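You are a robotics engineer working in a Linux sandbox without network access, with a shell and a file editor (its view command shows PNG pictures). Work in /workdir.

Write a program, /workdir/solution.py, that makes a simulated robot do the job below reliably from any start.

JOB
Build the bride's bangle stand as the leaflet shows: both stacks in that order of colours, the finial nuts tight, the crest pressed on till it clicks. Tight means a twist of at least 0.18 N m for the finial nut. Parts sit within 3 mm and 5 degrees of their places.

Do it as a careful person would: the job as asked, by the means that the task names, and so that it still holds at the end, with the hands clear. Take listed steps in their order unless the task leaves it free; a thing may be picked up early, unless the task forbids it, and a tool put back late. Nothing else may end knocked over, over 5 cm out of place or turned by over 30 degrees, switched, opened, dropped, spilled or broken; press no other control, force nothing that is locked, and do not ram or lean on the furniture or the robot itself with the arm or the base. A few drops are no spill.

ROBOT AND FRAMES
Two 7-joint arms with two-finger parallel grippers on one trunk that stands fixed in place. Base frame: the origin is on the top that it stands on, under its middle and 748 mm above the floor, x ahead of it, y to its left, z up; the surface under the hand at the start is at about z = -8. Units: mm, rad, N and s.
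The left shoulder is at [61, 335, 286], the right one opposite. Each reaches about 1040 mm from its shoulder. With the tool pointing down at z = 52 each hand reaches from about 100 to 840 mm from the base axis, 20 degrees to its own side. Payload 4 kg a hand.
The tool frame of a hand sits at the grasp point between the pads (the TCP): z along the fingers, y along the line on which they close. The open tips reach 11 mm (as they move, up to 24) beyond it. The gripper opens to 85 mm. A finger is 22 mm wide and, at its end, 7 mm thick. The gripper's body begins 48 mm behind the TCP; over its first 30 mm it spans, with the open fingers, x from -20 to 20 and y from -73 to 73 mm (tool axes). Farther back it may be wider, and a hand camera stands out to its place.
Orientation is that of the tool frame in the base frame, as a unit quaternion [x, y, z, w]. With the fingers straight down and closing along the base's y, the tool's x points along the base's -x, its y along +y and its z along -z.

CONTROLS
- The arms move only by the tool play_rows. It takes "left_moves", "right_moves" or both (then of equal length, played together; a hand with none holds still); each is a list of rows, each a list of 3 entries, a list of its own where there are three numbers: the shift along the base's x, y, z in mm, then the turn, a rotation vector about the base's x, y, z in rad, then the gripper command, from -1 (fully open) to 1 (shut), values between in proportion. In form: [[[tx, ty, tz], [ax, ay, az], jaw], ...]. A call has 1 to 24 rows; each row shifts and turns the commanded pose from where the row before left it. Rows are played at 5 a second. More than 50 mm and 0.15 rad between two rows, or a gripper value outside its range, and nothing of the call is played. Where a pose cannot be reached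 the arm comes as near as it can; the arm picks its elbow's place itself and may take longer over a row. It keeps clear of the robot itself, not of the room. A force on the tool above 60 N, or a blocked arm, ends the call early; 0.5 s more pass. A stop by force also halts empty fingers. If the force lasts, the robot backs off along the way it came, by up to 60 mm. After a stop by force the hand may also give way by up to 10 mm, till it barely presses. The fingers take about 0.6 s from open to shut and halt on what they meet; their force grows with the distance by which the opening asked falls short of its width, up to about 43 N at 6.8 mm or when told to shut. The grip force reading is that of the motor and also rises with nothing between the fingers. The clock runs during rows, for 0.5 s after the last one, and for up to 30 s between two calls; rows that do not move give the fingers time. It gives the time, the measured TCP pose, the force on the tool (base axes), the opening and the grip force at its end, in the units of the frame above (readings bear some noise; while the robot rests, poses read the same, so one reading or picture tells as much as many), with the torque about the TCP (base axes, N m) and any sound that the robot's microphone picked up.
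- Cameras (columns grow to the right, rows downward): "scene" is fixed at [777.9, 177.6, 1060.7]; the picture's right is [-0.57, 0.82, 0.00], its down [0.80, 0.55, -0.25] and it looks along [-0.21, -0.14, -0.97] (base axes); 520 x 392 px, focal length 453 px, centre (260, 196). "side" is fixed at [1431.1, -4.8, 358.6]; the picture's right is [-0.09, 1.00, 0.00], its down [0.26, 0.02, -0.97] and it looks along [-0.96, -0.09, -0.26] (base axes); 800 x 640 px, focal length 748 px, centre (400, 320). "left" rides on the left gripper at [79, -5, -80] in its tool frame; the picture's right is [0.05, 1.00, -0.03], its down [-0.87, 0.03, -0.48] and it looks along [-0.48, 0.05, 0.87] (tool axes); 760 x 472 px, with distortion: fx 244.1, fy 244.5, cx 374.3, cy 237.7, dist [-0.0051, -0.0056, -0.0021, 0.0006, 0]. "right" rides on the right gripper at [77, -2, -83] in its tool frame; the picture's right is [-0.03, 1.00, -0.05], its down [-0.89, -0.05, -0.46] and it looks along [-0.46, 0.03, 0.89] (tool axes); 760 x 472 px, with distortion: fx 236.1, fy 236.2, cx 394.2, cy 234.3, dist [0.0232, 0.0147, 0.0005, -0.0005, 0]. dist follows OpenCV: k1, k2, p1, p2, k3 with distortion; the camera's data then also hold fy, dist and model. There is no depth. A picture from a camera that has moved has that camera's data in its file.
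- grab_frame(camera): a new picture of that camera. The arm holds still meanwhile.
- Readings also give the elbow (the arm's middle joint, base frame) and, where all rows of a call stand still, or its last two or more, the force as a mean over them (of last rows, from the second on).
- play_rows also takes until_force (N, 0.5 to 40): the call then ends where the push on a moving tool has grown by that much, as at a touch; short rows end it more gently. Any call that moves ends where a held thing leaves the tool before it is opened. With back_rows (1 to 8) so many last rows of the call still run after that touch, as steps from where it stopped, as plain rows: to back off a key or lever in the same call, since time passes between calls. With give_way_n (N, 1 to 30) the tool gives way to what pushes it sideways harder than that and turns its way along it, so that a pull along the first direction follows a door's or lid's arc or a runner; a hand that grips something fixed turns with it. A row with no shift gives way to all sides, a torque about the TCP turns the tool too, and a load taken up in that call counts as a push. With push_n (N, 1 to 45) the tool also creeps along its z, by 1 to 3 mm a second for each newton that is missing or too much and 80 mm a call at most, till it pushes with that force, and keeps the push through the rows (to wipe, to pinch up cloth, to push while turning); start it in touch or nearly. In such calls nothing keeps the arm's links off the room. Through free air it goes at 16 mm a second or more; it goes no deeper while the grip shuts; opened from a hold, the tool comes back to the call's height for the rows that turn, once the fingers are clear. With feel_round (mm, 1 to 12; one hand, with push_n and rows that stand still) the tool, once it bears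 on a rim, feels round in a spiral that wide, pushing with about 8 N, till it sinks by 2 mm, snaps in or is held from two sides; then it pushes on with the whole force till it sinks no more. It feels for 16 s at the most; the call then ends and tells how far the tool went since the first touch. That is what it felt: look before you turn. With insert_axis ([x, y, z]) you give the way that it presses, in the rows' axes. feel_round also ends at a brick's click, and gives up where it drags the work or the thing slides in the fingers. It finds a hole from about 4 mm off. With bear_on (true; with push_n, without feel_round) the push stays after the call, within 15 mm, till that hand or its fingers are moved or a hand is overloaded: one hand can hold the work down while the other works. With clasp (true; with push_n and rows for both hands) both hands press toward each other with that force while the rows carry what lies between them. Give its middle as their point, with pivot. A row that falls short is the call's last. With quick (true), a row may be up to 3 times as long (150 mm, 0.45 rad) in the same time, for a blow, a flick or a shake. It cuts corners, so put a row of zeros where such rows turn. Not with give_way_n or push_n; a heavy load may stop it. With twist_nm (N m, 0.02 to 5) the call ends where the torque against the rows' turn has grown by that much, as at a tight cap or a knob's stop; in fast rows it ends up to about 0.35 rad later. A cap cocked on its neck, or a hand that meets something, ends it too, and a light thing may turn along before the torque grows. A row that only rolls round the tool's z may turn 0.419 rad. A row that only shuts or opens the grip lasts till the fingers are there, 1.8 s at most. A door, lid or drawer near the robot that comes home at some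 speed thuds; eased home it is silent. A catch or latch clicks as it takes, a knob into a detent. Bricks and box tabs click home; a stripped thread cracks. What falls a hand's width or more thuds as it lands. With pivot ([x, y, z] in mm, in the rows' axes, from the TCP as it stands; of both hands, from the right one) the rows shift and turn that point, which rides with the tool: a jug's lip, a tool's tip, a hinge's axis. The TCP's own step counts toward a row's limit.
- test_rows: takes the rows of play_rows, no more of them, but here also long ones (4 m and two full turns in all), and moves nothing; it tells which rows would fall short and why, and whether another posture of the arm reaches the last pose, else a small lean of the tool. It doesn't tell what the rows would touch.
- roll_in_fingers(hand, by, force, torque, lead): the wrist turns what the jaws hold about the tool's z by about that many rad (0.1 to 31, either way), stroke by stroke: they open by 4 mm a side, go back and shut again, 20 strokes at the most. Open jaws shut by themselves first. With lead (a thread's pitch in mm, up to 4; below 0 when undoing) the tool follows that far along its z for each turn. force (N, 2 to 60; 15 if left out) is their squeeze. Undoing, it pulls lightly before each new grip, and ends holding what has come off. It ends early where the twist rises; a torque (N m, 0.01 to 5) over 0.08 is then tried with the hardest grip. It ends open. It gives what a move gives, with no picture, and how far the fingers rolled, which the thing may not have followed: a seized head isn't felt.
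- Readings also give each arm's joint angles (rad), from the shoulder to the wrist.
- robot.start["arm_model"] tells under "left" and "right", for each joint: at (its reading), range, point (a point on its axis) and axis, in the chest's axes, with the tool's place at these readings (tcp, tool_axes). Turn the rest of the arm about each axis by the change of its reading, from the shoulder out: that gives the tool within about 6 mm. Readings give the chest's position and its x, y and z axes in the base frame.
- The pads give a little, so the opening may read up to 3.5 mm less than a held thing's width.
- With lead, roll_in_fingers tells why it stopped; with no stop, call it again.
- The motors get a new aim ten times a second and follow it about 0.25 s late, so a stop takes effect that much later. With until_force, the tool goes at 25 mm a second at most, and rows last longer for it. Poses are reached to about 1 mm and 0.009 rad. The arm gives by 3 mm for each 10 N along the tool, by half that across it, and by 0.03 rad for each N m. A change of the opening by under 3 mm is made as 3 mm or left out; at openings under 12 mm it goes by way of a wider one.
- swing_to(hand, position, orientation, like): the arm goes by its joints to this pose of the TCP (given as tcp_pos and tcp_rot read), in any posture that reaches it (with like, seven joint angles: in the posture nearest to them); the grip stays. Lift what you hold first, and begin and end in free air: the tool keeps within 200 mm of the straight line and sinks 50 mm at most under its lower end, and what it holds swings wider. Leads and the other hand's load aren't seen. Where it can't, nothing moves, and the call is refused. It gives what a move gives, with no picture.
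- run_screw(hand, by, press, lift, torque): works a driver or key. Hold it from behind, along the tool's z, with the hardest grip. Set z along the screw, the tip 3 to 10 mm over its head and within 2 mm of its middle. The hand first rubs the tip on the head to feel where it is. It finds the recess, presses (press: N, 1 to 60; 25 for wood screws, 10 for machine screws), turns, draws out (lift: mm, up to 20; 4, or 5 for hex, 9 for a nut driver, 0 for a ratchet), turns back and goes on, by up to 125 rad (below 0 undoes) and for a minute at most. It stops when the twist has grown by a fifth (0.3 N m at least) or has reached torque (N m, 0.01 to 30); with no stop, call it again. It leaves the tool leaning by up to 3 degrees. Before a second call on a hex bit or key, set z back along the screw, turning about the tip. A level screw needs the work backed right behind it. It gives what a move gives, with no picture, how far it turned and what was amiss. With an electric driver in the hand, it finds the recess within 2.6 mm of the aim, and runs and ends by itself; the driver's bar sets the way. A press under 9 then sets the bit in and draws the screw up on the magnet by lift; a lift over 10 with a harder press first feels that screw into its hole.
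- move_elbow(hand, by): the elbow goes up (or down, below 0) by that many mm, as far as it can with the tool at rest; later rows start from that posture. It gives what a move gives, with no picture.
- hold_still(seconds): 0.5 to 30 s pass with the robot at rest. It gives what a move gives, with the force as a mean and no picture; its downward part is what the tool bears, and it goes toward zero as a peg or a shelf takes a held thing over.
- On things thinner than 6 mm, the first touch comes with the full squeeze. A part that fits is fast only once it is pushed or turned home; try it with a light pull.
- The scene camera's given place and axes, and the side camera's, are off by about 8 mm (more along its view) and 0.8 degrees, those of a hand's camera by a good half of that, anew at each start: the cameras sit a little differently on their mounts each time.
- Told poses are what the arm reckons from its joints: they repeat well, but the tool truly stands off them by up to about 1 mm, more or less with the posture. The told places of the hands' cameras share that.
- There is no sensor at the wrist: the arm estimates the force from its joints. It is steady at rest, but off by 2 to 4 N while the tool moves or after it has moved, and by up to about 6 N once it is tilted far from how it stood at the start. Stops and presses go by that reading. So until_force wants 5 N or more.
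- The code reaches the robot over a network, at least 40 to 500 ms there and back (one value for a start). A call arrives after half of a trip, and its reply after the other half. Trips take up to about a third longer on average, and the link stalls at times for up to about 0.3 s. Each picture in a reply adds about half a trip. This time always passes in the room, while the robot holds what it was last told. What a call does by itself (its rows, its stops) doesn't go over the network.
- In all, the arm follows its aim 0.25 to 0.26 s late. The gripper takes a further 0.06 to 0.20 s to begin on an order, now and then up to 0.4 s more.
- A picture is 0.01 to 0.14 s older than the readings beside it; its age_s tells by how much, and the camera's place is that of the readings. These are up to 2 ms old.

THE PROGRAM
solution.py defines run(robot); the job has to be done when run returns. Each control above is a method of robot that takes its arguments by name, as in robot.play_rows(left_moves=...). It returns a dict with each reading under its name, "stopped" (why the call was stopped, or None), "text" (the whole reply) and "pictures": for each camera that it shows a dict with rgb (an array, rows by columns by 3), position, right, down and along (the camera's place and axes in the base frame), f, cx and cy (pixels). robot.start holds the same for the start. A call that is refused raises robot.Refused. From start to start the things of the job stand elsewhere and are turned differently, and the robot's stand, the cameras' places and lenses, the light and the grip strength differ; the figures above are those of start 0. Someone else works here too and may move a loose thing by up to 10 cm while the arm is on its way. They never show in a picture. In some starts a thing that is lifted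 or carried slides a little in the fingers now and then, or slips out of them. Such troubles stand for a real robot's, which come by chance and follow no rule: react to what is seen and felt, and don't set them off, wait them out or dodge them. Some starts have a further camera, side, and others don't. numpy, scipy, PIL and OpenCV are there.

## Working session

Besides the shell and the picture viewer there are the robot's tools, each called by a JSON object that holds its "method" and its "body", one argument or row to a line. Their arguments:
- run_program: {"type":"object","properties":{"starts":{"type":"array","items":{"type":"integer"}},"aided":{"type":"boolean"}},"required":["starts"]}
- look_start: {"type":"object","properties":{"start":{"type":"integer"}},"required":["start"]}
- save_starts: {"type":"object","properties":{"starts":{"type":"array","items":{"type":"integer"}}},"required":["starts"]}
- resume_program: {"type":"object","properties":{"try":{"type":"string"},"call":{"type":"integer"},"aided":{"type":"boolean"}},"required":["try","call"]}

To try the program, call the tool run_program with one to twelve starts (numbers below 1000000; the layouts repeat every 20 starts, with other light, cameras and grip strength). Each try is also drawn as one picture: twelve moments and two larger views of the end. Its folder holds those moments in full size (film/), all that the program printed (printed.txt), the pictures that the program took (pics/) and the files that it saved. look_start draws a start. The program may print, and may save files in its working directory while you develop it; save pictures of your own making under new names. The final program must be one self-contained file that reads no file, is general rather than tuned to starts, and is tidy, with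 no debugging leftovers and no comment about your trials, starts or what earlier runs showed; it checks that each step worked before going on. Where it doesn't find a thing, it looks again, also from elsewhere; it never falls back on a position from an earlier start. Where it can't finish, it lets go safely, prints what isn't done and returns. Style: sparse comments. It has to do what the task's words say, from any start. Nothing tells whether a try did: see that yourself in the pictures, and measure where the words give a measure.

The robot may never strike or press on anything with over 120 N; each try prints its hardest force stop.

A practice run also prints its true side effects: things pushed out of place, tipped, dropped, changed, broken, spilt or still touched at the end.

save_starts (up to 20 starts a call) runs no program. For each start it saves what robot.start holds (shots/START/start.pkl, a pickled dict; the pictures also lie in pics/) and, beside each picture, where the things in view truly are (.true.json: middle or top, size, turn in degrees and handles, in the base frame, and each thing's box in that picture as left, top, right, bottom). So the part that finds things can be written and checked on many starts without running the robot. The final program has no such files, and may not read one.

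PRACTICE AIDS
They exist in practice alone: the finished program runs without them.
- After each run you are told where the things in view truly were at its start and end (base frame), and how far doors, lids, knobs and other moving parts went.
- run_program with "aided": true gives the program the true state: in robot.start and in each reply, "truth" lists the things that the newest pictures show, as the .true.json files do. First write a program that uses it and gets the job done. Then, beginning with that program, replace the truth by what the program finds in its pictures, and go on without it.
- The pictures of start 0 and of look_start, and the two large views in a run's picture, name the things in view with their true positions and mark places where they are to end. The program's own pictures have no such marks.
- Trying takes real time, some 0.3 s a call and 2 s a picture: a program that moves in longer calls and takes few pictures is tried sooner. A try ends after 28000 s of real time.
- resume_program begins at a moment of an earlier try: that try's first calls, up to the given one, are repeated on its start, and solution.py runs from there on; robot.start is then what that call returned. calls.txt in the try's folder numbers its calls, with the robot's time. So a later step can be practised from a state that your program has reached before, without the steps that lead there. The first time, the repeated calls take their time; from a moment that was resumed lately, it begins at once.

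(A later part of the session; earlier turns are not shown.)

View /workdir/v/a.png

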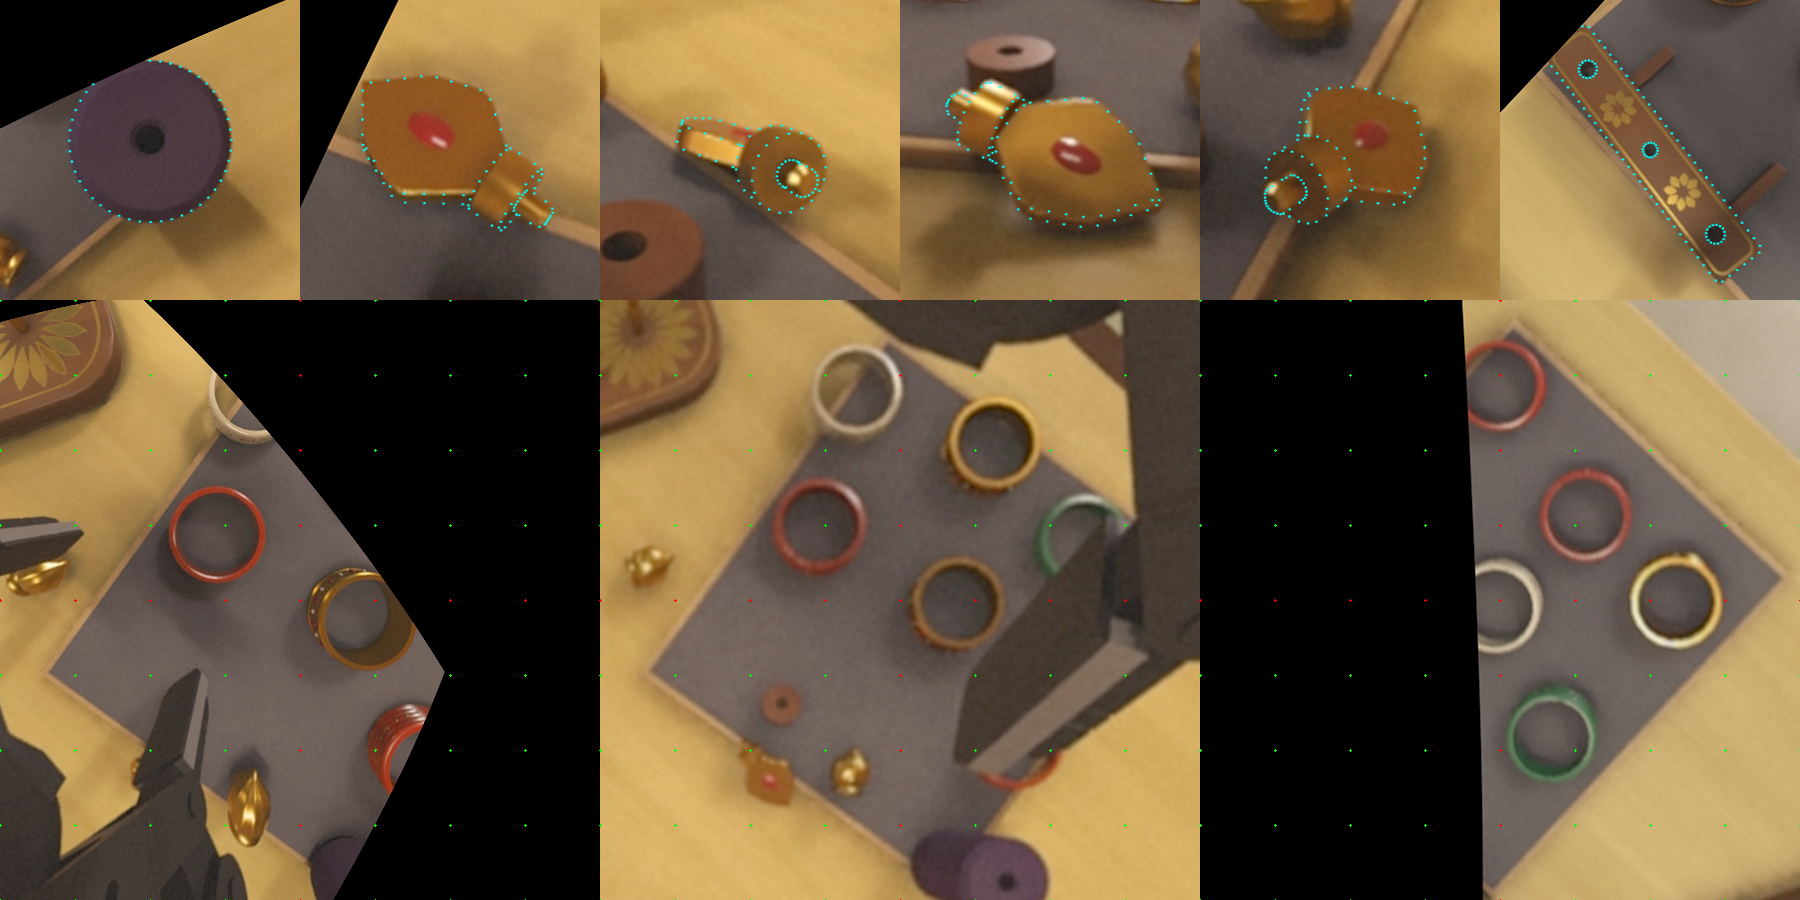

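```bash
cd /workdir && ls -la . src exp runs && wc -l src/* && cat build.py
```

```text
.:
total 128
drwxr-xr-x  9 agent agent  4096 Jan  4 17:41 .
drwxr-xr-x 22 root  root   4096 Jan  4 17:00 ..
-rw-r--r--  1 agent agent   441 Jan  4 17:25 build.py
-rw-r--r--  1 agent agent  3119 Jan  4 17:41 dev.py
drwxr-xr-x  2 agent agent  4096 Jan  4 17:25 exp
-rw-r--r--  1 agent agent   556 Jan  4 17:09 mont.py
drwxr-xr-x  2 agent agent  4096 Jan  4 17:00 pics
drwxr-xr-x  8 agent agent  4096 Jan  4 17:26 runs
drwxr-xr-x 22 agent agent  4096 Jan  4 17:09 shots
-rw-r--r--  1 agent agent 35171 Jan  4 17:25 solution.py
drwxr-xr-x  2 agent agent  4096 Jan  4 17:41 src
drwxr-xr-x  3 agent agent  4096 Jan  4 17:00 start0
-rw-r--r--  1 agent agent   994 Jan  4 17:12 t1.py
-rw-r--r--  1 agent agent  1394 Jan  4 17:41 t10.py
-rw-r--r--  1 agent agent   542 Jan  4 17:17 t2.py
-rw-r--r--  1 agent agent   962 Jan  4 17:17 t3.py
-rw-r--r--  1 agent agent  1110 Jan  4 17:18 t4.py
-rw-r--r--  1 agent agent  1270 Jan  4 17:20 t5.py
-rw-r--r--  1 agent agent   962 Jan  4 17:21 t6.py
-rw-r--r--  1 agent agent   408 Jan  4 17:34 t7.py
-rw-r--r--  1 agent agent   891 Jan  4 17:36 t8.py
-rw-r--r--  1 agent agent  3671 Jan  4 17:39 t9.py
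drwxr-xr-x  2 agent agent  4096 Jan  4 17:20 v

exp:
total 12
drwxr-xr-x 2 agent agent 4096 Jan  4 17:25 .
drwxr-xr-x 9 agent agent 4096 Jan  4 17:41 ..
-rw-r--r-- 1 agent agent 3320 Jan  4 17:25 e1.py

runs:
total 32
drwxr-xr-x 8 agent agent 4096 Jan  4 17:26 .
drwxr-xr-x 9 agent agent 4096 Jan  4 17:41 ..
drwxr-xr-x 4 agent agent 4096 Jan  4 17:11 002_start0
drwxr-xr-x 4 agent agent 4096 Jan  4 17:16 003_start0
drwxr-xr-x 4 agent agent 4096 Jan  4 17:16 003_start12
drwxr-xr-x 4 agent agent 4096 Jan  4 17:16 003_start17
drwxr-xr-x 4 agent agent 4096 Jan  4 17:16 003_start4
drwxr-xr-x 4 agent agent 4096 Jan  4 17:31 004_start0

src:
total 88
drwxr-xr-x 2 agent agent  4096 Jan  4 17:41 .
drwxr-xr-x 9 agent agent  4096 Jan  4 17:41 ..
-rw-r--r-- 1 agent agent  2215 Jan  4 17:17 a_geom.py
-rw-r--r-- 1 agent agent   745 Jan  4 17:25 a_zdev.py
-rw-r--r-- 1 agent agent  4299 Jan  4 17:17 b_kin.py
-rw-r--r-- 1 agent agent  7444 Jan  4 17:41 c_cam.py
-rw-r--r-- 1 agent agent  8115 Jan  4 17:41 d_shape.py
-rw-r--r-- 1 agent agent  4765 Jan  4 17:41 d_zparts.py
-rw-r--r-- 1 agent agent  7276 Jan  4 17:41 e_fit.py
-rw-r--r-- 1 agent agent 18756 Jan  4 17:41 f_scene.py
-rw-r--r-- 1 agent agent  9464 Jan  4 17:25 g_arm.py
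   97 src/a_geom.py
    8 src/a_zdev.py
   80 src/b_kin.py
  148 src/c_cam.py
  193 src/d_shape.py
   84 src/d_zparts.py
  148 src/e_fit.py
  361 src/f_scene.py
  203 src/g_arm.py
 1322 total
import glob,sys,re
final='final' in sys.argv
main=[a for a in sys.argv[1:] if a.endswith('.py')]
s=''.join(open(f).read() for f in sorted(glob.glob('/workdir/src/[a-y]_*.py'))+(main or ['/workdir/src/z_main.py']))
if final: s=''.join(l for l in s.splitlines(True) if '#DEV' not in l); s=re.sub(r'\n{4,}','\n\n\n',s).rstrip()+'\n'
open('/workdir/solution.py','w').write(s); compile(s,'solution.py','exec'); print(len(s.splitlines()),'lines')
```

```bash
cd /workdir && cat src/a_geom.py src/a_zdev.py src/b_kin.py src/c_cam.py
```

```text
"""Builds the bangle stand: rolls, two stacks of bangles, cross bar, finial nuts and crest."""
import itertools
from dataclasses import dataclass, field

import cv2
import numpy as np
from scipy import ndimage
from scipy.optimize import least_squares
from scipy.sparse import coo_matrix
from scipy.sparse.csgraph import connected_components
from scipy.spatial.transform import Rotation

HANDS = ("left", "right")
EX, EY, EZ = np.eye(3)
DOWN = np.diag([-1.0, 1.0, -1.0])


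class Trouble(Exception):
    """A step did not work."""


# ---------------------------------------------------------------- geometry

def norm(v):
    return np.linalg.norm(v, axis=-1)


def unit(v):
    v = np.asarray(v, float)
    return v / np.maximum(norm(v), 1e-9)[..., None]


def turn(axis, degrees):
    return Rotation.from_rotvec(unit(axis) * np.radians(degrees)).as_matrix()


def rotvec(R):
    return Rotation.from_matrix(R).as_rotvec()


def rotmat(w):
    return Rotation.from_rotvec(w).as_matrix()


def angle(a, b):
    return np.degrees(np.arccos(np.clip(np.sum(unit(a) * unit(b), -1), -1, 1)))


def turn_onto(a, b):
    """The smallest rotation that takes direction a to direction b."""
    axis = np.cross(unit(a), unit(b))
    if norm(axis) < 1e-8:
        axis = np.cross(a, [0.6, 0.7, 0.3])
    return turn(axis, angle(a, b))


def pose(p=(0, 0, 0), R=None):
    T = np.eye(4)
    T[:3, 3] = p
    if R is not None:
        T[:3, :3] = R
    return T


def frame(p, z, x):
    z = unit(z)
    y = unit(np.cross(z, x))
    return pose(p, np.column_stack([np.cross(y, z), y, z]))


def inv(T):
    return pose(-T[:3, :3].T @ T[:3, 3], T[:3, :3].T)


def apply(T, points):
    return np.asarray(points, float) @ T[:3, :3].T + T[:3, 3]


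def shifted(T, by):
    return pose(by) @ T


def blend(A, B, t):
    w = rotvec(B[:3, :3] @ A[:3, :3].T)
    return pose(A[:3, 3] + t * (B[:3, 3] - A[:3, 3]), rotmat(t * w) @ A[:3, :3])


def gap(A, B):
    """Distance (mm) and angle (degrees) between two poses."""
    return norm(A[:3, 3] - B[:3, 3]), np.degrees(norm(rotvec(B[:3, :3] @ A[:3, :3].T)))


def circle(n):
    a = (np.arange(n) + 0.5) * 2 * np.pi / n
    return np.column_stack([np.cos(a), np.sin(a), np.zeros(n)])


import pickle, time, os, traceback #DEV
np.set_printoptions(precision=2, suppress=True, linewidth=200) #DEV
_T0 = time.time(); _D = {'n': 0, 't': 0, 'f': None, 'calls': 0} #DEV
def log(*a): #DEV
    print(f"[{_D['calls']} {_D['t']:.0f}s {time.time() - _T0:.0f}r]", *[round(float(x), 2) if isinstance(x, (float, np.floating)) else x for x in a], file=_D['f'], flush=True) #DEV
def keep_view(arm, picture, view): #DEV
    _D['calls'] += 1; view.n = _D['calls'] #DEV
    with open('views.pkl', 'ab') as f: pickle.dump(dict(n=view.n, hand=arm.name, mount=arm.mount, T=arm.T, width=arm.width, q=arm.q, hold=arm.hold, load=arm.load and arm.load.kind, things=[(t.kind, t.T) for t in arm.cell.obstacles()], scale=getattr(arm.cell, 'scale', 1)), f) #DEV
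# ---------------------------------------------------------------- kinematics

class Chain:
    """Kinematics of one arm; all methods take batches."""

    def __init__(self, model, chest):
        self.limits = np.array(model["range"])
        self.points = apply(chest, model["point"])
        self.axes = unit(np.array(model["axis"]) @ chest[:3, :3].T)
        self.tool = chest @ frame(model["tcp"], *np.array(model["tool_axes"])[[2, 0]])
        points, axes, tool = self.forward(-np.array([model["at"]]))
        self.points, self.axes, self.tool = points[0], axes[0], tool[0]
        self.signs = np.sign(self.axes[:, 1] + self.axes[:, 2])
        z = self.points[:, 2]
        self.shoulder = np.append(self.points[0, :2], z[1])
        self.lengths = z[3] - z[1], z[5] - z[3], self.tool[2, 3] - z[5]

    def forward(self, q):
        n = len(q)
        R, t = np.tile(np.eye(3), (n, 1, 1)), np.zeros((n, 3))
        points, axes = np.empty((n, 7, 3)), np.empty((n, 7, 3))
        for j in range(7):
            points[:, j], axes[:, j] = R @ self.points[j] + t, R @ self.axes[j]
            R = R @ rotmat(q[:, j, None] * self.axes[j])
            t = points[:, j] - R @ self.points[j]
        T = np.tile(np.eye(4), (n, 1, 1))
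        T[:, :3, :3], T[:, :3, 3] = R, t
        return points, axes, T @ self.tool

    def settle(self, q, T, steps=6):
        """The postures near q that put the tool at T."""
        q = np.array(q, float)
        for _ in range(steps):
            points, axes, now = self.forward(q)
            miss = np.concatenate([(T[..., :3, 3] - now[:, :3, 3]) / 300,
                                   rotvec(T[..., :3, :3] @ now[:, :3, :3].swapaxes(1, 2))], 1)
            J = np.concatenate([np.cross(axes, now[:, None, :3, 3] - points) / 300, axes], 2)
            step = J @ np.linalg.solve(J.swapaxes(1, 2) @ J + 1e-4 * np.eye(6), miss[..., None])
            q += np.clip(step[..., 0], -0.4, 0.4)
        return q

    def postures(self, T, swivels=(0, -20, 20, -40, 40, -60, 60, -80, 80)):
        """Rough postures (poses x choices x 7) over the elbow's swivel and both wrist bends."""
        upper, lower, tool = self.lengths
        n = len(T)
        swivel = np.radians(np.tile(swivels, n))
        T = np.repeat(T, len(swivels), 0)
        wrist = T[:, :3, 3] - tool * T[:, :3, 2] - self.shoulder
        d, u = norm(wrist), unit(wrist)
        q4 = np.arccos(np.clip((d * d - upper ** 2 - lower ** 2) / (2 * upper * lower), -1, 1))
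        lean = np.arctan2(lower * np.sin(q4), upper + lower * np.cos(q4))[:, None]
        up = unit(EZ - u * u[:, 2:])
        out = np.cos(swivel)[:, None] * up + np.sin(swivel)[:, None] * np.cross(u, up)
        e = np.cos(lean) * u + np.sin(lean) * out
        q1, q2 = np.arctan2(e[:, 1], e[:, 0]), np.arccos(np.clip(e[:, 2], -1, 1))
        back = np.sum(e[:, :2] * u[:, :2], 1) < 0
        q1, q2 = np.where(back, q1 - np.pi * np.sign(q1), q1), np.where(back, -q2, q2)
        R = Rotation.from_euler("ZY", np.column_stack([q1, q2]))
        bend = R.inv().apply(np.sin(lean) * u - np.cos(lean) * out)
        q3 = np.arctan2(bend[:, 1], bend[:, 0])
        R = R * Rotation.from_euler("ZY", np.column_stack([q3, q4]))
        W = R.inv().as_matrix() @ T[:, :3, :3] @ self.tool[:3, :3].T
        q = np.column_stack([q1, q2, q3, q4, np.arctan2(W[:, 1, 2], W[:, 0, 2]),
                             np.arccos(np.clip(W[:, 2, 2], -1, 1)), np.arctan2(W[:, 2, 1], -W[:, 2, 0])])
        flipped = q * [1, 1, 1, 1, 1, -1, 1] - np.pi * np.sign(q) * [0, 0, 0, 0, 1, 0, 1]
        return np.concatenate([q.reshape(n, -1, 7), flipped.reshape(n, -1, 7)], 1) * self.signs

    def margin(self, q):
        """Distance (rad) from the nearest joint limit or from the stretched elbow."""
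        room = np.minimum(q - self.limits[:, 0], self.limits[:, 1] - q).min(-1)
        return np.minimum(room, q[..., 3] - 0.3)

    def strain(self, q):
        """How awkward a posture is."""
        room = np.minimum(q - self.limits[:, 0], self.limits[:, 1] - q)
        return (6 * np.sum(np.maximum(0.55 - room, 0) ** 2, -1) + 0.25 * q[..., 2] ** 2
                + 4 * np.maximum(0.45 - abs(q[..., 5]), 0) + 3 * np.maximum(0.8 - q[..., 3], 0)
                + 0.05 * q[..., 4] ** 2 + 3 * np.maximum(0.2 - abs(q[..., 1]), 0))


# ---------------------------------------------------------------- cameras

class View:
    """A picture with its camera; mount corrects the told place of the camera."""

    def __init__(self, picture, mount=None, cast=0.0):
        self.cast = cast
        self.rgb = np.ascontiguousarray(picture["rgb"], np.uint8)
        self.told = frame(picture["position"], picture["along"], picture["right"])
        self.f = np.array([picture["f"], picture.get("fy", picture["f"])])
        self.centre = np.array([picture["cx"], picture["cy"]]) - PIXEL_MIDDLE
        self.dist = np.array(picture.get("dist", np.zeros(5)), float)
        self.size = np.array(self.rgb.shape[1::-1])
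        self.open = np.ones(self.rgb.shape[:2], np.uint8)
        self.remount(np.eye(4) if mount is None else mount)

    def remount(self, mount):
        self.T = self.told @ mount
        self.eye = self.T[:3, 3]

    def project(self, points):
        c = (np.asarray(points, float) - self.eye) @ self.T[:3, :3]
        depth = np.maximum(c[..., 2], 1e-3)
        x, y = np.clip(c[..., 0] / depth, -20, 20), np.clip(c[..., 1] / depth, -20, 20)
        k1, k2, p1, p2, k3 = self.dist
        r2 = np.minimum(x * x + y * y, 4.5)
        k = 1 + r2 * (k1 + r2 * (k2 + r2 * k3))
        xy = np.stack([x * k + 2 * p1 * x * y + p2 * (r2 + 2 * x * x),
                       y * k + 2 * p2 * x * y + p1 * (r2 + 2 * y * y)], -1)
        return xy * self.f + self.centre

    def rays(self, pixels):
        xy = (np.asarray(pixels, float).reshape(-1, 1, 2) - self.centre) / self.f
        xy = cv2.undistortPointsIter(xy, np.eye(3), self.dist, None, None, (cv2.TERM_CRITERIA_COUNT, 20, 0))[:, 0]
        return unit(np.column_stack([xy, np.ones(len(xy))])) @ self.T[:3, :3].T

    def on_level(self, pixels, z):
        rays = self.rays(pixels)
        return self.eye + rays * (z - self.eye[2]) / rays[:, 2:]

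    def hide(self, tool, width):
        """Marks the pixels that the camera's own gripper covers."""
        h, tip = width / 2, tip_reach(width)
        pieces = [(11.3, [(h - 0.3, tip), (h + 7.5, tip), (h - 0.3, tip - 40), (h + 7.5, tip - 40)]),
                  (8.0, [(h + 5, tip - 5), (h + 15, tip - 5), (h + 5, tip - 45), (h + 16, tip - 45)]),
                  (16.0, [(h, tip - 38), (h + 36, tip - 38), (h / 2 + 56, -90), (30, -90)]),
                  (20.5, [(h + 1, tip - 40), (h + 14, tip - 38), (5, -77), (25, -90)]),
                  (17.0, [(0, -46), (24, -47), (43, -70), (43, -90), (0, -90)])]
        for (x, outline), sign in itertools.product(pieces, (-1, 1)):
            corners = [(side * x, sign * y, z) for y, z in outline for side in (-1, 1)]
            pixels = np.round(self.project(apply(tool, corners))).astype(np.int32)
            cv2.fillConvexPoly(self.open, cv2.convexHull(pixels), 0)
        self.open = cv2.erode(self.open, np.ones((3, 3)))

    def sample(self, pixels, image=None):
        """Colours at a 2-D array of pixels, and whether each is in plain view."""
        pixels = pixels.astype(np.float32)
        colours = cv2.remap(self.rgb if image is None else image, pixels, None, cv2.INTER_LINEAR,
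                            borderMode=cv2.BORDER_REPLICATE)
        return colours, cv2.remap(self.open, pixels, None, cv2.INTER_NEAREST) > 0


PIXEL_MIDDLE = 0.5


def landmarks(view):
    """SIFT features of the view turned to look straight down: rays in camera axes, descriptors."""
    f, half = 300.0, 480
    u, v = np.meshgrid(*[(np.arange(2 * half) - half) / f] * 2)
    pixels = view.project(view.eye + np.stack([u, -v, -np.ones_like(u)], -1))
    image, seen = view.sample(pixels)
    seen &= norm((pixels - view.centre) / view.f) < 1.5
    grey = cv2.cvtColor(image, cv2.COLOR_RGB2GRAY)
    sift = cv2.SIFT_create(1200, contrastThreshold=0.02, enable_precise_upscale=True)
    keys, descriptors = sift.detectAndCompute(grey, cv2.erode(seen.astype(np.uint8), np.ones((13, 13))))
    if not keys:
        return np.zeros((0, 3)), np.zeros((0, 128), np.float32)
    small = np.array([k.size < 14 for k in keys])
    uv = (np.array([k.pt for k in keys]) - half) / f
    rays = unit(np.column_stack([uv[:, 0], -uv[:, 1], -np.ones(len(uv))]))
    return (rays @ view.T[:3, :3])[small], descriptors[small]


def intersect(eyes, rays, track):
    """For each track, the point nearest to its rays."""
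    P = np.eye(3) - rays[:, :, None] * rays[:, None]
    A, b = np.zeros((track.max() + 1, 3, 3)), np.zeros((track.max() + 1, 3, 1))
    np.add.at(A, track, P)
    np.add.at(b, track, P @ eyes[..., None])
    return np.linalg.solve(A + 1e-9 * np.eye(3), b)[..., 0]


def link_landmarks(views, slack):
    """Tracks of features seen in several views: view index, track index and ray of each sighting."""
    marks = [view.marks for view in views]
    first = np.cumsum([0] + [len(m[0]) for m in marks])
    links = []
    for i, j in itertools.combinations(range(len(views)), 2):
        base = views[j].eye - views[i].eye
        if norm(base) < 30 or min(len(marks[i][0]), len(marks[j][0])) < 5:
            continue
        a, b = marks[i][0] @ views[i].T[:3, :3].T, marks[j][0] @ views[j].T[:3, :3].T
        unlike = np.sqrt(np.maximum(2 - 2 * unit(np.sqrt(marks[i][1])) @ unit(np.sqrt(marks[j][1])).T, 0))
        unlike[abs(unit(np.cross(a, base)) @ b.T) > slack] = 0.6
        best, rows = unlike.argmin(1), np.arange(len(a))
        second = np.partition(unlike, 1, 1)[:, 1]
        good = (unlike.argmin(0)[best] == rows) & (unlike[rows, best] < np.minimum(0.75 * second, 0.4))
        links.append(np.column_stack([first[i] + rows[good], first[j] + best[good]]))
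    links = np.concatenate(links)
    graph = coo_matrix((np.ones(len(links)), links.T), shape=(first[-1],) * 2)
    track = connected_components(graph, directed=False)[1]
    index = np.repeat(np.arange(len(views)), np.diff(first))
    rays = np.concatenate([m[0] for m in marks])
    return index, track, rays


def calibrate(views, mount):
    """Finds how the camera truly sits on the hand. Returns that and the features' places."""
    x = np.concatenate([mount[:3, 3], 300 * rotvec(mount[:3, :3])])
    told = np.array([view.told for view in views])

    def misses(x):
        T = (told @ pose(x[:3], rotmat(x[3:] / 300)))[index]
        eyes, world = T[:, :3, 3], (T[:, :3, :3] @ rays[..., None])[..., 0]
        points = intersect(eyes, world, track)
        return 240 * (unit(points[track] - eyes) - world), points

    for view in views:
        if not hasattr(view, "marks"):
            view.marks = landmarks(view)
    for slack, limit in ((0.05, 7.0), (0.012, 1.8)):
        index, track, rays = link_landmarks(views, slack)
        keep = np.bincount(track)[track] > 1
        for cut in (4 * limit, limit, None):
            keep &= np.bincount(track, keep)[track] > 1
            index, rays, track = index[keep], rays[keep], np.unique(track[keep], return_inverse=True)[1]
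            if len(track) < 60:
                raise Trouble("too few features to find the camera's place")
            keep = norm(misses(x)[0]) < (cut or np.inf)
        x = least_squares(lambda x: np.append(misses(x)[0], 0.1 * x), x, loss="soft_l1", f_scale=0.4).x
        mount = pose(x[:3], rotmat(x[3:] / 300))
        for view in views:
            view.remount(mount)
    miss, points = misses(x)
    calibrate.info = (x, len(track), np.median(norm(miss)), index, track, rays) #DEV
    return mount, points[np.bincount(track) > 2]
```

```bash
cd /workdir && cat src/d_shape.py src/d_zparts.py src/e_fit.py
```

```text
# ---------------------------------------------------------------- shapes

def polygon_distance(corners, points):
    """Signed distance of 2-D points from a polygon."""
    side = np.roll(corners, -1, 0) - corners
    x, y = points[:, None, 0] - corners[:, 0], points[:, None, 1] - corners[:, 1]
    t = np.clip((x * side[:, 0] + y * side[:, 1]) / np.sum(side ** 2, 1), 0, 1)
    distance = np.sqrt(((x - t * side[:, 0]) ** 2 + (y - t * side[:, 1]) ** 2).min(1))
    crossing = ((y >= 0) != (y >= side[:, 1])) & ((side[:, 0] * y > side[:, 1] * x) == (side[:, 1] > 0))
    return np.where(crossing.sum(1) % 2, -distance, distance)


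def corner_distance(d):
    return norm(np.maximum(d, 0)) + np.minimum(d.max(-1), 0)


def edge_pieces(a, b, left, right, sharp):
    """Short pieces of the edges from a to b: middle, run, both faces' normals, whether a crease shows."""
    a, b, left, right = np.broadcast_arrays(*np.atleast_2d(a, b, left, right))
    n = int(norm(b - a).max() / 4.5) + 1
    return [np.column_stack([a + (b - a) * (i + 0.5) / n, (b - a) / n, left, right, np.full(len(a), sharp)])
            for i in range(n)]


def drawn_line(points, normal):
    """Edge pieces of a closed line on a face."""
    return np.concatenate([piece for a, b in zip(points, np.roll(points, -1, 0))
                           for piece in edge_pieces(a, b, normal, normal, True)])


class Box:
    def __init__(self, low, high):
        self.low, self.high = np.array(low, float), np.array(high, float)

    def distance(self, points):
        return corner_distance(np.maximum(self.low - points, points - self.high))

    def corners(self):
        return np.array(list(itertools.product(*zip(self.low, self.high))))

    def edges(self):
        return np.zeros((0, 13))


class Lathe(Box):
    """A solid turned about z from (radius, z) corners, counter-clockwise."""

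    def __init__(self, profile, at=(0, 0, 0), steps=48):
        self.profile, self.at, self.steps = np.array(profile, float), np.array(at, float), steps
        r, z = self.profile.T
        self.section = self.profile if r.min() else np.vstack([self.profile, self.profile[-2:0:-1] * [-1, 1]])
        super().__init__(self.at + [-r.max(), -r.max(), z.min()], self.at + [r.max(), r.max(), z.max()])

    def distance(self, points):
        p = points - self.at
        return polygon_distance(self.section, np.column_stack([norm(p[:, :2]), p[:, 2]]))

    def corners(self):
        return np.concatenate([self.at + r * circle(24) + z * EZ for r, z in self.profile])

    def edges(self):
        here = circle(self.steps)
        ahead = np.roll(here, -1, 0)
        run = unit(np.roll(self.profile, -1, 0) - self.profile)
        faces = [unit(here + ahead) * dz - EZ * dr for dr, dz in run]
        pieces = []
        for i, ((r, z), (r2, z2)) in enumerate(zip(self.profile, np.roll(self.profile, -1, 0))):
            start = self.at + r * here + z * EZ
            if r:
                pieces += edge_pieces(start, np.roll(start, -1, 0), faces[i - 1], faces[i], run[i - 1] @ run[i] < 0.5)
            if z2 > z:
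                pieces += edge_pieces(start, self.at + r2 * here + z2 * EZ, np.roll(faces[i], 1, 0), faces[i], False)
        return np.concatenate(pieces)


class Prism(Box):
    """A counter-clockwise outline drawn out between two levels; axes are the columns of R."""

    def __init__(self, outline, bottom, top, R=np.eye(3)):
        self.outline, self.levels, self.R = np.array(outline, float), (bottom, top), R
        self.rims = [np.insert(self.outline, 2, z, 1) @ R.T for z in self.levels]
        super().__init__(np.min(self.rims, (0, 1)), np.max(self.rims, (0, 1)))

    def distance(self, points):
        p = points @ self.R
        height = np.maximum(self.levels[0] - p[:, 2], p[:, 2] - self.levels[1])
        return corner_distance(np.column_stack([polygon_distance(self.outline, p), height]))

    def corners(self):
        return np.concatenate(self.rims)

    def edges(self):
        low, high = self.rims
        up = self.R[:, 2]
        faces = unit(np.cross(low - np.roll(low, 1, 0), up))
        pieces = []
        for i, face in enumerate(faces):
            pieces += edge_pieces(low[i - 1], low[i], face, -up, True)
            pieces += edge_pieces(high[i - 1], high[i], face, up, True)
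            pieces += edge_pieces(low[i - 1], high[i - 1], faces[i - 1], face, False)
        return np.concatenate(pieces)


class Body:
    """A union of solids, with lines drawn on them."""

    def __init__(self, *solids, lines=()):
        self.solids = solids
        self.bounds = Box(np.min([s.low for s in solids], 0), np.max([s.high for s in solids], 0))
        self.edges = np.concatenate([s.edges() for s in solids] + list(lines))
        self.skin = self.edges[np.unique(np.round(self.edges[:, :3] / 9), axis=0, return_index=True)[1], :3]

    def distance(self, points, within):
        """Signed distance; only a lower bound beyond `within`."""
        d = self.bounds.distance(points)
        near = np.flatnonzero(d < within)
        d[near] = np.inf
        for solid in self.solids if len(near) else ():
            part = Box.distance(solid, points[near])
            close = part < within
            part[close] = solid.distance(points[near[close]])
            d[near] = np.minimum(d[near], part)
        return d


@dataclass(eq=False)
class Thing:
    kind: str
    body: Body
    T: np.ndarray
    berth: float = 0.0
    quality: float = 0.0
    misses: int = 0

    @property
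    def p(self):
        return self.T[:3, 3]

    @property
    def axis(self):
        return self.T[:3, 2]

    @property
    def middle(self):
        return apply(self.T, (self.body.bounds.low + self.body.bounds.high) / 2)

    @property
    def reach(self):
        return norm(self.body.bounds.high - self.body.bounds.low) / 2

    def distance(self, points, within=30.0):
        return self.body.distance((points - self.p) @ self.T[:3, :3], within)


def clearance(centres, radii, things, cap=30.0):
    """The least room between each set of spheres (sets x spheres x 3) and the things, less their berth."""
    flat, flat_radii = centres.reshape(-1, 3), np.broadcast_to(radii, centres.shape[:2]).ravel()
    room = np.full(len(flat), cap)
    for thing in things:
        offset = flat - thing.middle
        near = np.flatnonzero(np.einsum("ij,ij->i", offset, offset) < (thing.reach + cap + flat_radii) ** 2)
        if len(near):
            room[near] = np.minimum(room[near], thing.distance(flat[near], cap + 25) - flat_radii[near] - thing.berth)
    return room.reshape(centres.shape[:2]).min(1)


def carried(T, points):
    """Points of a frame at each of several poses."""
    return points @ T[:, :3, :3].swapaxes(1, 2) + T[:, None, :3, 3]


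def tip_reach(width):
    """How far the finger tips stand beyond the TCP."""
    return np.sqrt(57.5 ** 2 - (width / 2 - 5.5) ** 2) - 33.0


def hand_spheres(width):
    """Spheres (x, y, z, radius) that cover gripper, camera and wrist, in tool axes."""
    h, tip = width / 2, tip_reach(width)
    crank = np.radians(38.5 - 0.54 * width)
    knuckle = np.array([30.6 + 31.8 * np.cos(crank), -81 + 31.8 * np.sin(crank)])
    side = [(x, h + y, tip - 0.5, 0.5) for x in (-10.5, 0, 10.5) for y in (0.5, 6.5)]
    side += [(x, h + 3.5, tip - z, 3.5) for x in (-7.5, 0, 7.5) for z in (3.5, 10, 17, 25, 34)]
    side += [(x, h + 8.5, tip - z, 5.5) for x in (-2.5, 2.5) for z in (11, 19, 27, 35)]
    side += [(x, *yz, 11) for x in (-5, 5) for yz in np.linspace([h + 23, tip - 48], knuckle, 4)]
    side += [(x, *yz, 7.5) for x in (-13, 0, 13) for yz in np.linspace([h + 8, tip - 45], [13, -77], 5)[:4]]
    side += [(0, 12, -63, 16), (0, 26, -74, 16), (0, 14, -88, 23), (81, 11, -97, 24)]
    middle = [(55, 0, -108, 13)] + [(*25 * c[:2], -113, 15) for c in circle(8)]
    middle += [(0, 0, -z, 40) for z in (135, 165, 195, 225, 255)] + [(0, 0, -z, 50) for z in (285, 310)]
    middle += [(58 * np.cos(a), 58 * np.sin(a), -150, 22) for a in np.radians([-15, 10, 35, 60])]
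    return np.vstack([side, np.multiply(side, [1, -1, 1, 1]), middle])


# ---------------------------------------------------------------- the kit, at unit size (mm)

COLOURS = ("gold", "red", "white", "green")
RING_HEIGHT = {"gold": 16.8, "red": 13.8, "white": 13.2, "green": 13.2}
RING_RADIUS, ROLL_RADIUS, ROLL_LENGTH = 28.7, 23.6, 94.2
PLATE_TOP, POST_OFFSET, POST_TOP = 19.6, 50.5, 132.6
BAR_HALF = np.array([69.5, 13.1, 4.7])
NUT_RADIUS, NUT_BELLY = 12.3, 14.0
PIN_LENGTH, COLLAR_RADIUS, COLLAR_HEIGHT, CREST_HEIGHT = 8.4, 8.3, 8.4, 47.5
TRAY_HEIGHT = 8.0
LEAFLET_HALF, LEAFLET_SLOPE, LEAFLET_MIDDLE = np.array([210.0, 150.0]), 60.0, 135.0
LEAFLET_ICONS = [(28, 110), (109, 110), (190, 110), (-132, 22), (-52, 22), (28, 22)]


def rectangle(x, y, corner=0.0):
    a = np.linspace(0, np.pi / 2, 7 if corner else 1)
    quarter = np.column_stack([x - corner + corner * np.cos(a), y - corner + corner * np.sin(a)])
    return np.vstack([quarter, quarter[::-1] * [-1, 1], -quarter, quarter[::-1] * [1, -1]])


def rosette(centre, petals, root, widest, half_width, tip):
    petal = np.array([(root, 0, 0), (widest, -half_width, 0), (tip, 0, 0), (widest, half_width, 0)])
    return [petal @ turn(EZ, 360 * i / petals) + centre for i in range(petals)]


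def make_kit(s):
    """The parts' bodies at size s."""
    def lathe(profile, steps, x=0.0):
        return Lathe(s * np.array(profile), (s * x, 0, 0), steps)

    def tube(inner, outer, height, bevel_r, bevel_z):
        h = height / 2
        return lathe([(inner, -h), (outer - bevel_r, -h), (outer, bevel_z - h), (outer, h - bevel_z),
                      (outer - bevel_r, h), (inner, h)], 48)

    def drawn(lines, normal=EZ):
        return [drawn_line(s * line, normal) for line in lines]

    kit = {colour: Body(tube(25.1, RING_RADIUS, height, 0.8, 0.8)) for colour, height in RING_HEIGHT.items()}
    kit["roll"] = Body(tube(4.6, ROLL_RADIUS, ROLL_LENGTH, 5.0, 4.0))
    posts = (-POST_OFFSET, POST_OFFSET)
    post = [(0, PLATE_TOP), (3.65, PLATE_TOP), (3.65, POST_TOP - 1), (2.7, POST_TOP), (0, POST_TOP)]
    kit["post"] = Body(lathe(post, 16))
    kit["base"] = Body(Prism(s * rectangle(102, 48.5, 39), s * 5, s * (PLATE_TOP - 1)),
                       *[lathe(post, 16, x) for x in posts],
                       lines=drawn([p for x in posts for p in rosette((x, 0, PLATE_TOP), 16, 10.5, 27.5, 5.2, 39)]))
    x, y, z = BAR_HALF
    holes = [circle(16) * r + (at, 0, z) for at, r in ((-POST_OFFSET, 4.5), (0, 3.6), (POST_OFFSET, 4.5))]
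    flowers = [p for at in posts for p in rosette((at / 2, 0, z), 8, 2.4, 6.4, 2.2, 9.6)]
    kit["bar"] = Body(Prism(s * rectangle(x, y), -s * z, s * z), lines=drawn(holes * 2 + flowers))
    kit["nut"] = Body(lathe([(0, 10), (3.6, 10), (3.6, 0), (10.4, 0), (10.4, 2.8), (8.5, 4.8), (NUT_RADIUS, 9),
                             (NUT_RADIUS, 18.8), (0, 31.8)], 24))
    leaf = np.array([(6.5, COLLAR_HEIGHT), (17.0, 22.5), (12.1, 36.3), (0, CREST_HEIGHT)])
    jewel = [line for side in (-1, 1) for line in
             drawn([circle(14)[:, [0, 2, 1]] * (3.5, 0, 6) + (0, 2.9 * side, 27.5)], side * EY)]
    kit["crest"] = Body(lathe([(0, -PIN_LENGTH), (1.6, -PIN_LENGTH), (2.9, 1.6 - PIN_LENGTH), (2.9, 0), (COLLAR_RADIUS, 0),
                               (COLLAR_RADIUS, COLLAR_HEIGHT), (0, COLLAR_HEIGHT)], 20),
                        Prism(s * np.vstack([leaf, leaf[-2::-1] * [-1, 1]]), -2.5 * s, 2.5 * s, turn(EX, 90)), lines=jewel)
    kit["holder"] = Body(lathe([(3.4, 0), (12.3, 0), (12.3, 9.4), (3.4, 9.4)], 24))
    kit["rest"] = Body(Prism(s * rectangle(24, 3.5), 0, 8))
    return kit


def make_leaflet(foot, facing):
    """The sheet on its easel, and the easel's foot; foot is the middle of the sheet's line on the table."""
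    ground = frame(foot, EZ, np.cross(EZ, facing))
    T = ground @ pose(R=turn(EX, LEAFLET_SLOPE)) @ pose((0, LEAFLET_MIDDLE / np.sin(np.radians(LEAFLET_SLOPE)), 0))
    return Thing("leaflet", Body(Prism(rectangle(*LEAFLET_HALF), -1.5, 0)), T, berth=3.0)


def make_easel(leaflet, table):
    ground = frame(np.append(leaflet.p[:2], table), EZ, leaflet.T[:3, 0])
    strut = Prism([(-75, 0), (85, 0), (45, 200)], -175, 175, np.array([EY, EZ, EX]).T)
    return Thing("easel", Body(Box((-212, -80, 0), (212, 110, 6)), strut), ground, berth=2.0)


def make_fixtures(shoulders):
    """The camera mast and the arms' feet."""
    mast = Body(Lathe([(0, -20), (55, -20), (55, 10), (49, 10), (49, 90), (0, 90)]), Box((-45, -30, 75), (85, 30, 130)),
                Prism([(-35, 100), (22, 100), (-150, 900), (-215, 900)], -20, 20, turn(EX, 90)))
    foot = Body(Box((-62, -62, -20), (62, 62, 6)), Lathe([(0, 0), (48, 0), (48, 200), (58, 250), (58, 345), (0, 345)]))
    return [Thing("robot", mast, pose(), 6.0)] + [Thing("robot", foot, pose((*at[:2], 0)), 8.0) for at in shoulders]


# ---------------------------------------------------------------- fitting shapes to pictures

def gradients(view):
    """Per pixel, the structure tensor (xx, xy, yy) of the log colours, in units of the grain."""
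    if not hasattr(view, "tensor"):
        image = cv2.GaussianBlur(np.log(view.rgb.astype(np.float32) + 25), (0, 0), 0.6)
        gx, gy = cv2.Scharr(image, -1, 1, 0, scale=1 / 32), cv2.Scharr(image, -1, 0, 1, scale=1 / 32)
        tensor = np.stack([(gx * gx).sum(2), (gx * gy).sum(2), (gy * gy).sum(2)], -1)
        grain = np.sqrt(np.median((tensor[..., 0] + tensor[..., 2])[view.open > 0]))
        view.tensor = tensor / np.float32(0.02 + 1.2 * grain) ** 2
    return view.tensor


def edge_strength(view, pixels, normals):
    """Contrast across the normals, the share of the gradient that lies along them, and what is in view."""
    t, seen = view.sample(pixels, gradients(view))
    nx, ny = normals[..., 0], normals[..., 1]
    across = np.maximum(t[..., 0] * nx * nx + 2 * t[..., 1] * nx * ny + t[..., 2] * ny * ny, 0)
    return np.sqrt(across), across / (t[..., 0] + t[..., 2] + 1e-6), seen


def edge_evidence(strength, share):
    return strength ** 2 / (strength ** 2 + 1) * share ** 3


def hidden(points, eye, thing, skip=0.5):
    """Which points the thing hides from the eye."""
    local, eye = apply(inv(thing.T), points), apply(inv(thing.T), eye)
    rays = unit(eye - local) + 1e-9
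    covered = np.zeros(len(points), bool)
    for solid in thing.body.solids:
        a, b = (solid.low - local) / rays, (solid.high - local) / rays
        enter = np.maximum(np.minimum(a, b).max(1), skip)
        leave = np.minimum(np.maximum(a, b).min(1), norm(eye - local))
        through = np.flatnonzero((enter < leave) & ~covered)
        t = enter[through]
        while len(through):
            d = solid.distance(local[through] + t[:, None] * rays[through])
            covered[through[d < -0.25]] = True
            t = t + np.maximum(d, 1.0 + 0.04 * (t - enter[through]))
            going = (d >= -0.25) & (t < leave[through])
            through, t = through[going], t[going]
    return covered


def outline(thing, view, others=(), most=220):
    """The thing's edges as the view shows them: points and runs in the thing's frame, shares of the whole."""
    edges = thing.body.edges
    sight = unit(apply(inv(thing.T), view.eye) - edges[:, :3])
    a, b = np.sum(edges[:, 6:9] * sight, 1), np.sum(edges[:, 9:12] * sight, 1)
    drawn = ((a > 0) != (b > 0)) | ((np.minimum(a, b) > 0.12) & (edges[:, 12] > 0))
    edges = edges[drawn]
    points = apply(thing.T, edges[:, :3])
    run = np.cumsum(norm(np.cross(edges[:, 3:6], sight[drawn])) / norm(points - view.eye))
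    chosen = np.unique(np.searchsorted(run, (np.arange(most) + 0.5) * run[-1] / most))
    length = np.maximum(np.diff(run, prepend=0)[chosen], run[-1] / most)
    edges, points = edges[chosen], points[chosen]
    shown = ~hidden(points, view.eye, thing)
    whole = length[shown].sum()
    shown &= view.sample(view.project(points)[None])[1][0]
    for other in others:
        if shown.any():
            shown[shown] = ~hidden(points[shown], view.eye, other, 3.0)
    return edges[shown, :3], unit(edges[shown, 3:6]), length[shown] / max(whole, 1e-6)


def on_picture(view, T, points, runs):
    pixels = view.project(apply(T, points))
    along = unit(view.project(apply(T, points + 0.1 * runs)) - pixels)
    return pixels, along[:, ::-1] * [1, -1]


def in_the_way(thing, views, others):
    """Those of the others that may hide some of the thing."""
    sights = np.concatenate([np.linspace(thing.middle, view.eye, 16) for view in views])
    return [other for other in others if other is not thing and other.kind not in ("table", "tray", "rest")
            and other.distance(sights, 0).min() < 0.75 * thing.reach + 5]


def match(thing, views, shifts=np.zeros((1, 3)), others=(), most=90):
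    """How well the pictures show the thing's outline (0 to 1) at each shift of its place."""
    total, weight = np.zeros(len(shifts)), 0.25
    for view in views:
        points, runs, lengths = outline(thing, view, others, most)
        if len(points):
            pixels, normals = on_picture(view, thing.T, points, runs)
            moves = view.project(thing.p + shifts) - view.project(thing.p)
            strength, share, seen = edge_strength(view, pixels + moves[:, None], normals)
            total += np.where(seen, edge_evidence(strength, share), 0.2) @ lengths
            weight += lengths.sum()
    return total / weight


SIZED = np.eye(7)
FREE, ROUND, SHIFT, LEVEL = SIZED[:6], SIZED[:5], SIZED[:3], SIZED[[0, 1, 2, 5]]


def nudged(T, x):
    return T @ pose(x[:3], rotmat(x[3:6] / 25))


def find_edges(view, pixels, normals, reach):
    """Offset of the likeliest edge along each normal, and how sure it is."""
    steps = np.arange(-reach - 0.5, reach + 0.6, 0.5)
    strength, share, seen = edge_strength(view, pixels[:, None] + steps[:, None] * normals[:, None], normals[:, None])
    strength = ndimage.gaussian_filter1d(strength, 1.0, axis=1, mode="nearest")
    before, here, after = strength[:, :-2], strength[:, 1:-1], strength[:, 2:]
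    evidence = (edge_evidence(strength, share) * seen)[:, 1:-1] * (here > before) * (here >= after)
    best = np.arange(len(pixels)), np.argmax(evidence * here ** 0.15 * np.exp(-0.8 * (steps[1:-1] / reach) ** 2), 1)
    fine = 0.25 * (after - before)[best] / np.maximum((2 * here - before - after)[best], 1e-6)
    return steps[1:-1][best[1]] + np.clip(fine, -0.25, 0.25), evidence[best]


def fit(thing, views, freedom=FREE, others=(), reaches=(4, 3, 2, 1.5, 1.5), stiffness=0.02):
    """Moves the thing till its edges lie on the pictures'. Returns the factor by which it should grow.

    Each row of freedom is a way it may move: shift and turn in its own axes, and growth.
    """
    others = in_the_way(thing, views, others)
    moved, growth = np.zeros(len(freedom)), 1.0
    spring = np.diag(np.broadcast_to(stiffness, len(freedom)))
    for reach in reaches:
        slopes, offsets, weights = [], [], []
        for view in views:
            points, runs, lengths = outline(thing, view, others)
            if len(points) < 4:
                continue
            points = points * growth
            pixels, normals = on_picture(view, thing.T, points, runs)
            offset, evidence = find_edges(view, pixels, normals, reach)
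            tried = np.array([apply(nudged(thing.T, x), points * (1 + x[6] / 50)) for x in 0.1 * freedom])
            slopes.append(10 * np.sum((view.project(tried) - pixels) * normals, -1).T)
            offsets.append(offset)
            weights.append(30 * evidence * lengths)
        if not slopes:
            break
        J, offset, weight = map(np.concatenate, (slopes, offsets, weights))
        x = np.zeros(len(freedom))
        for spread in np.geomspace(0.8 * reach, 0.3 * reach, 6):
            w = weight / (1 + ((offset - J @ x) / spread) ** 2) ** 1.5
            x = np.linalg.solve((J.T * w) @ J + spring, (J.T * w) @ offset - spring @ moved)
        moved += x
        thing.T = nudged(thing.T, x @ freedom)
        growth = 1 + (moved @ freedom)[6] / 50
    thing.quality = match(thing, views, others=others, most=220)[0]
    return growth
```

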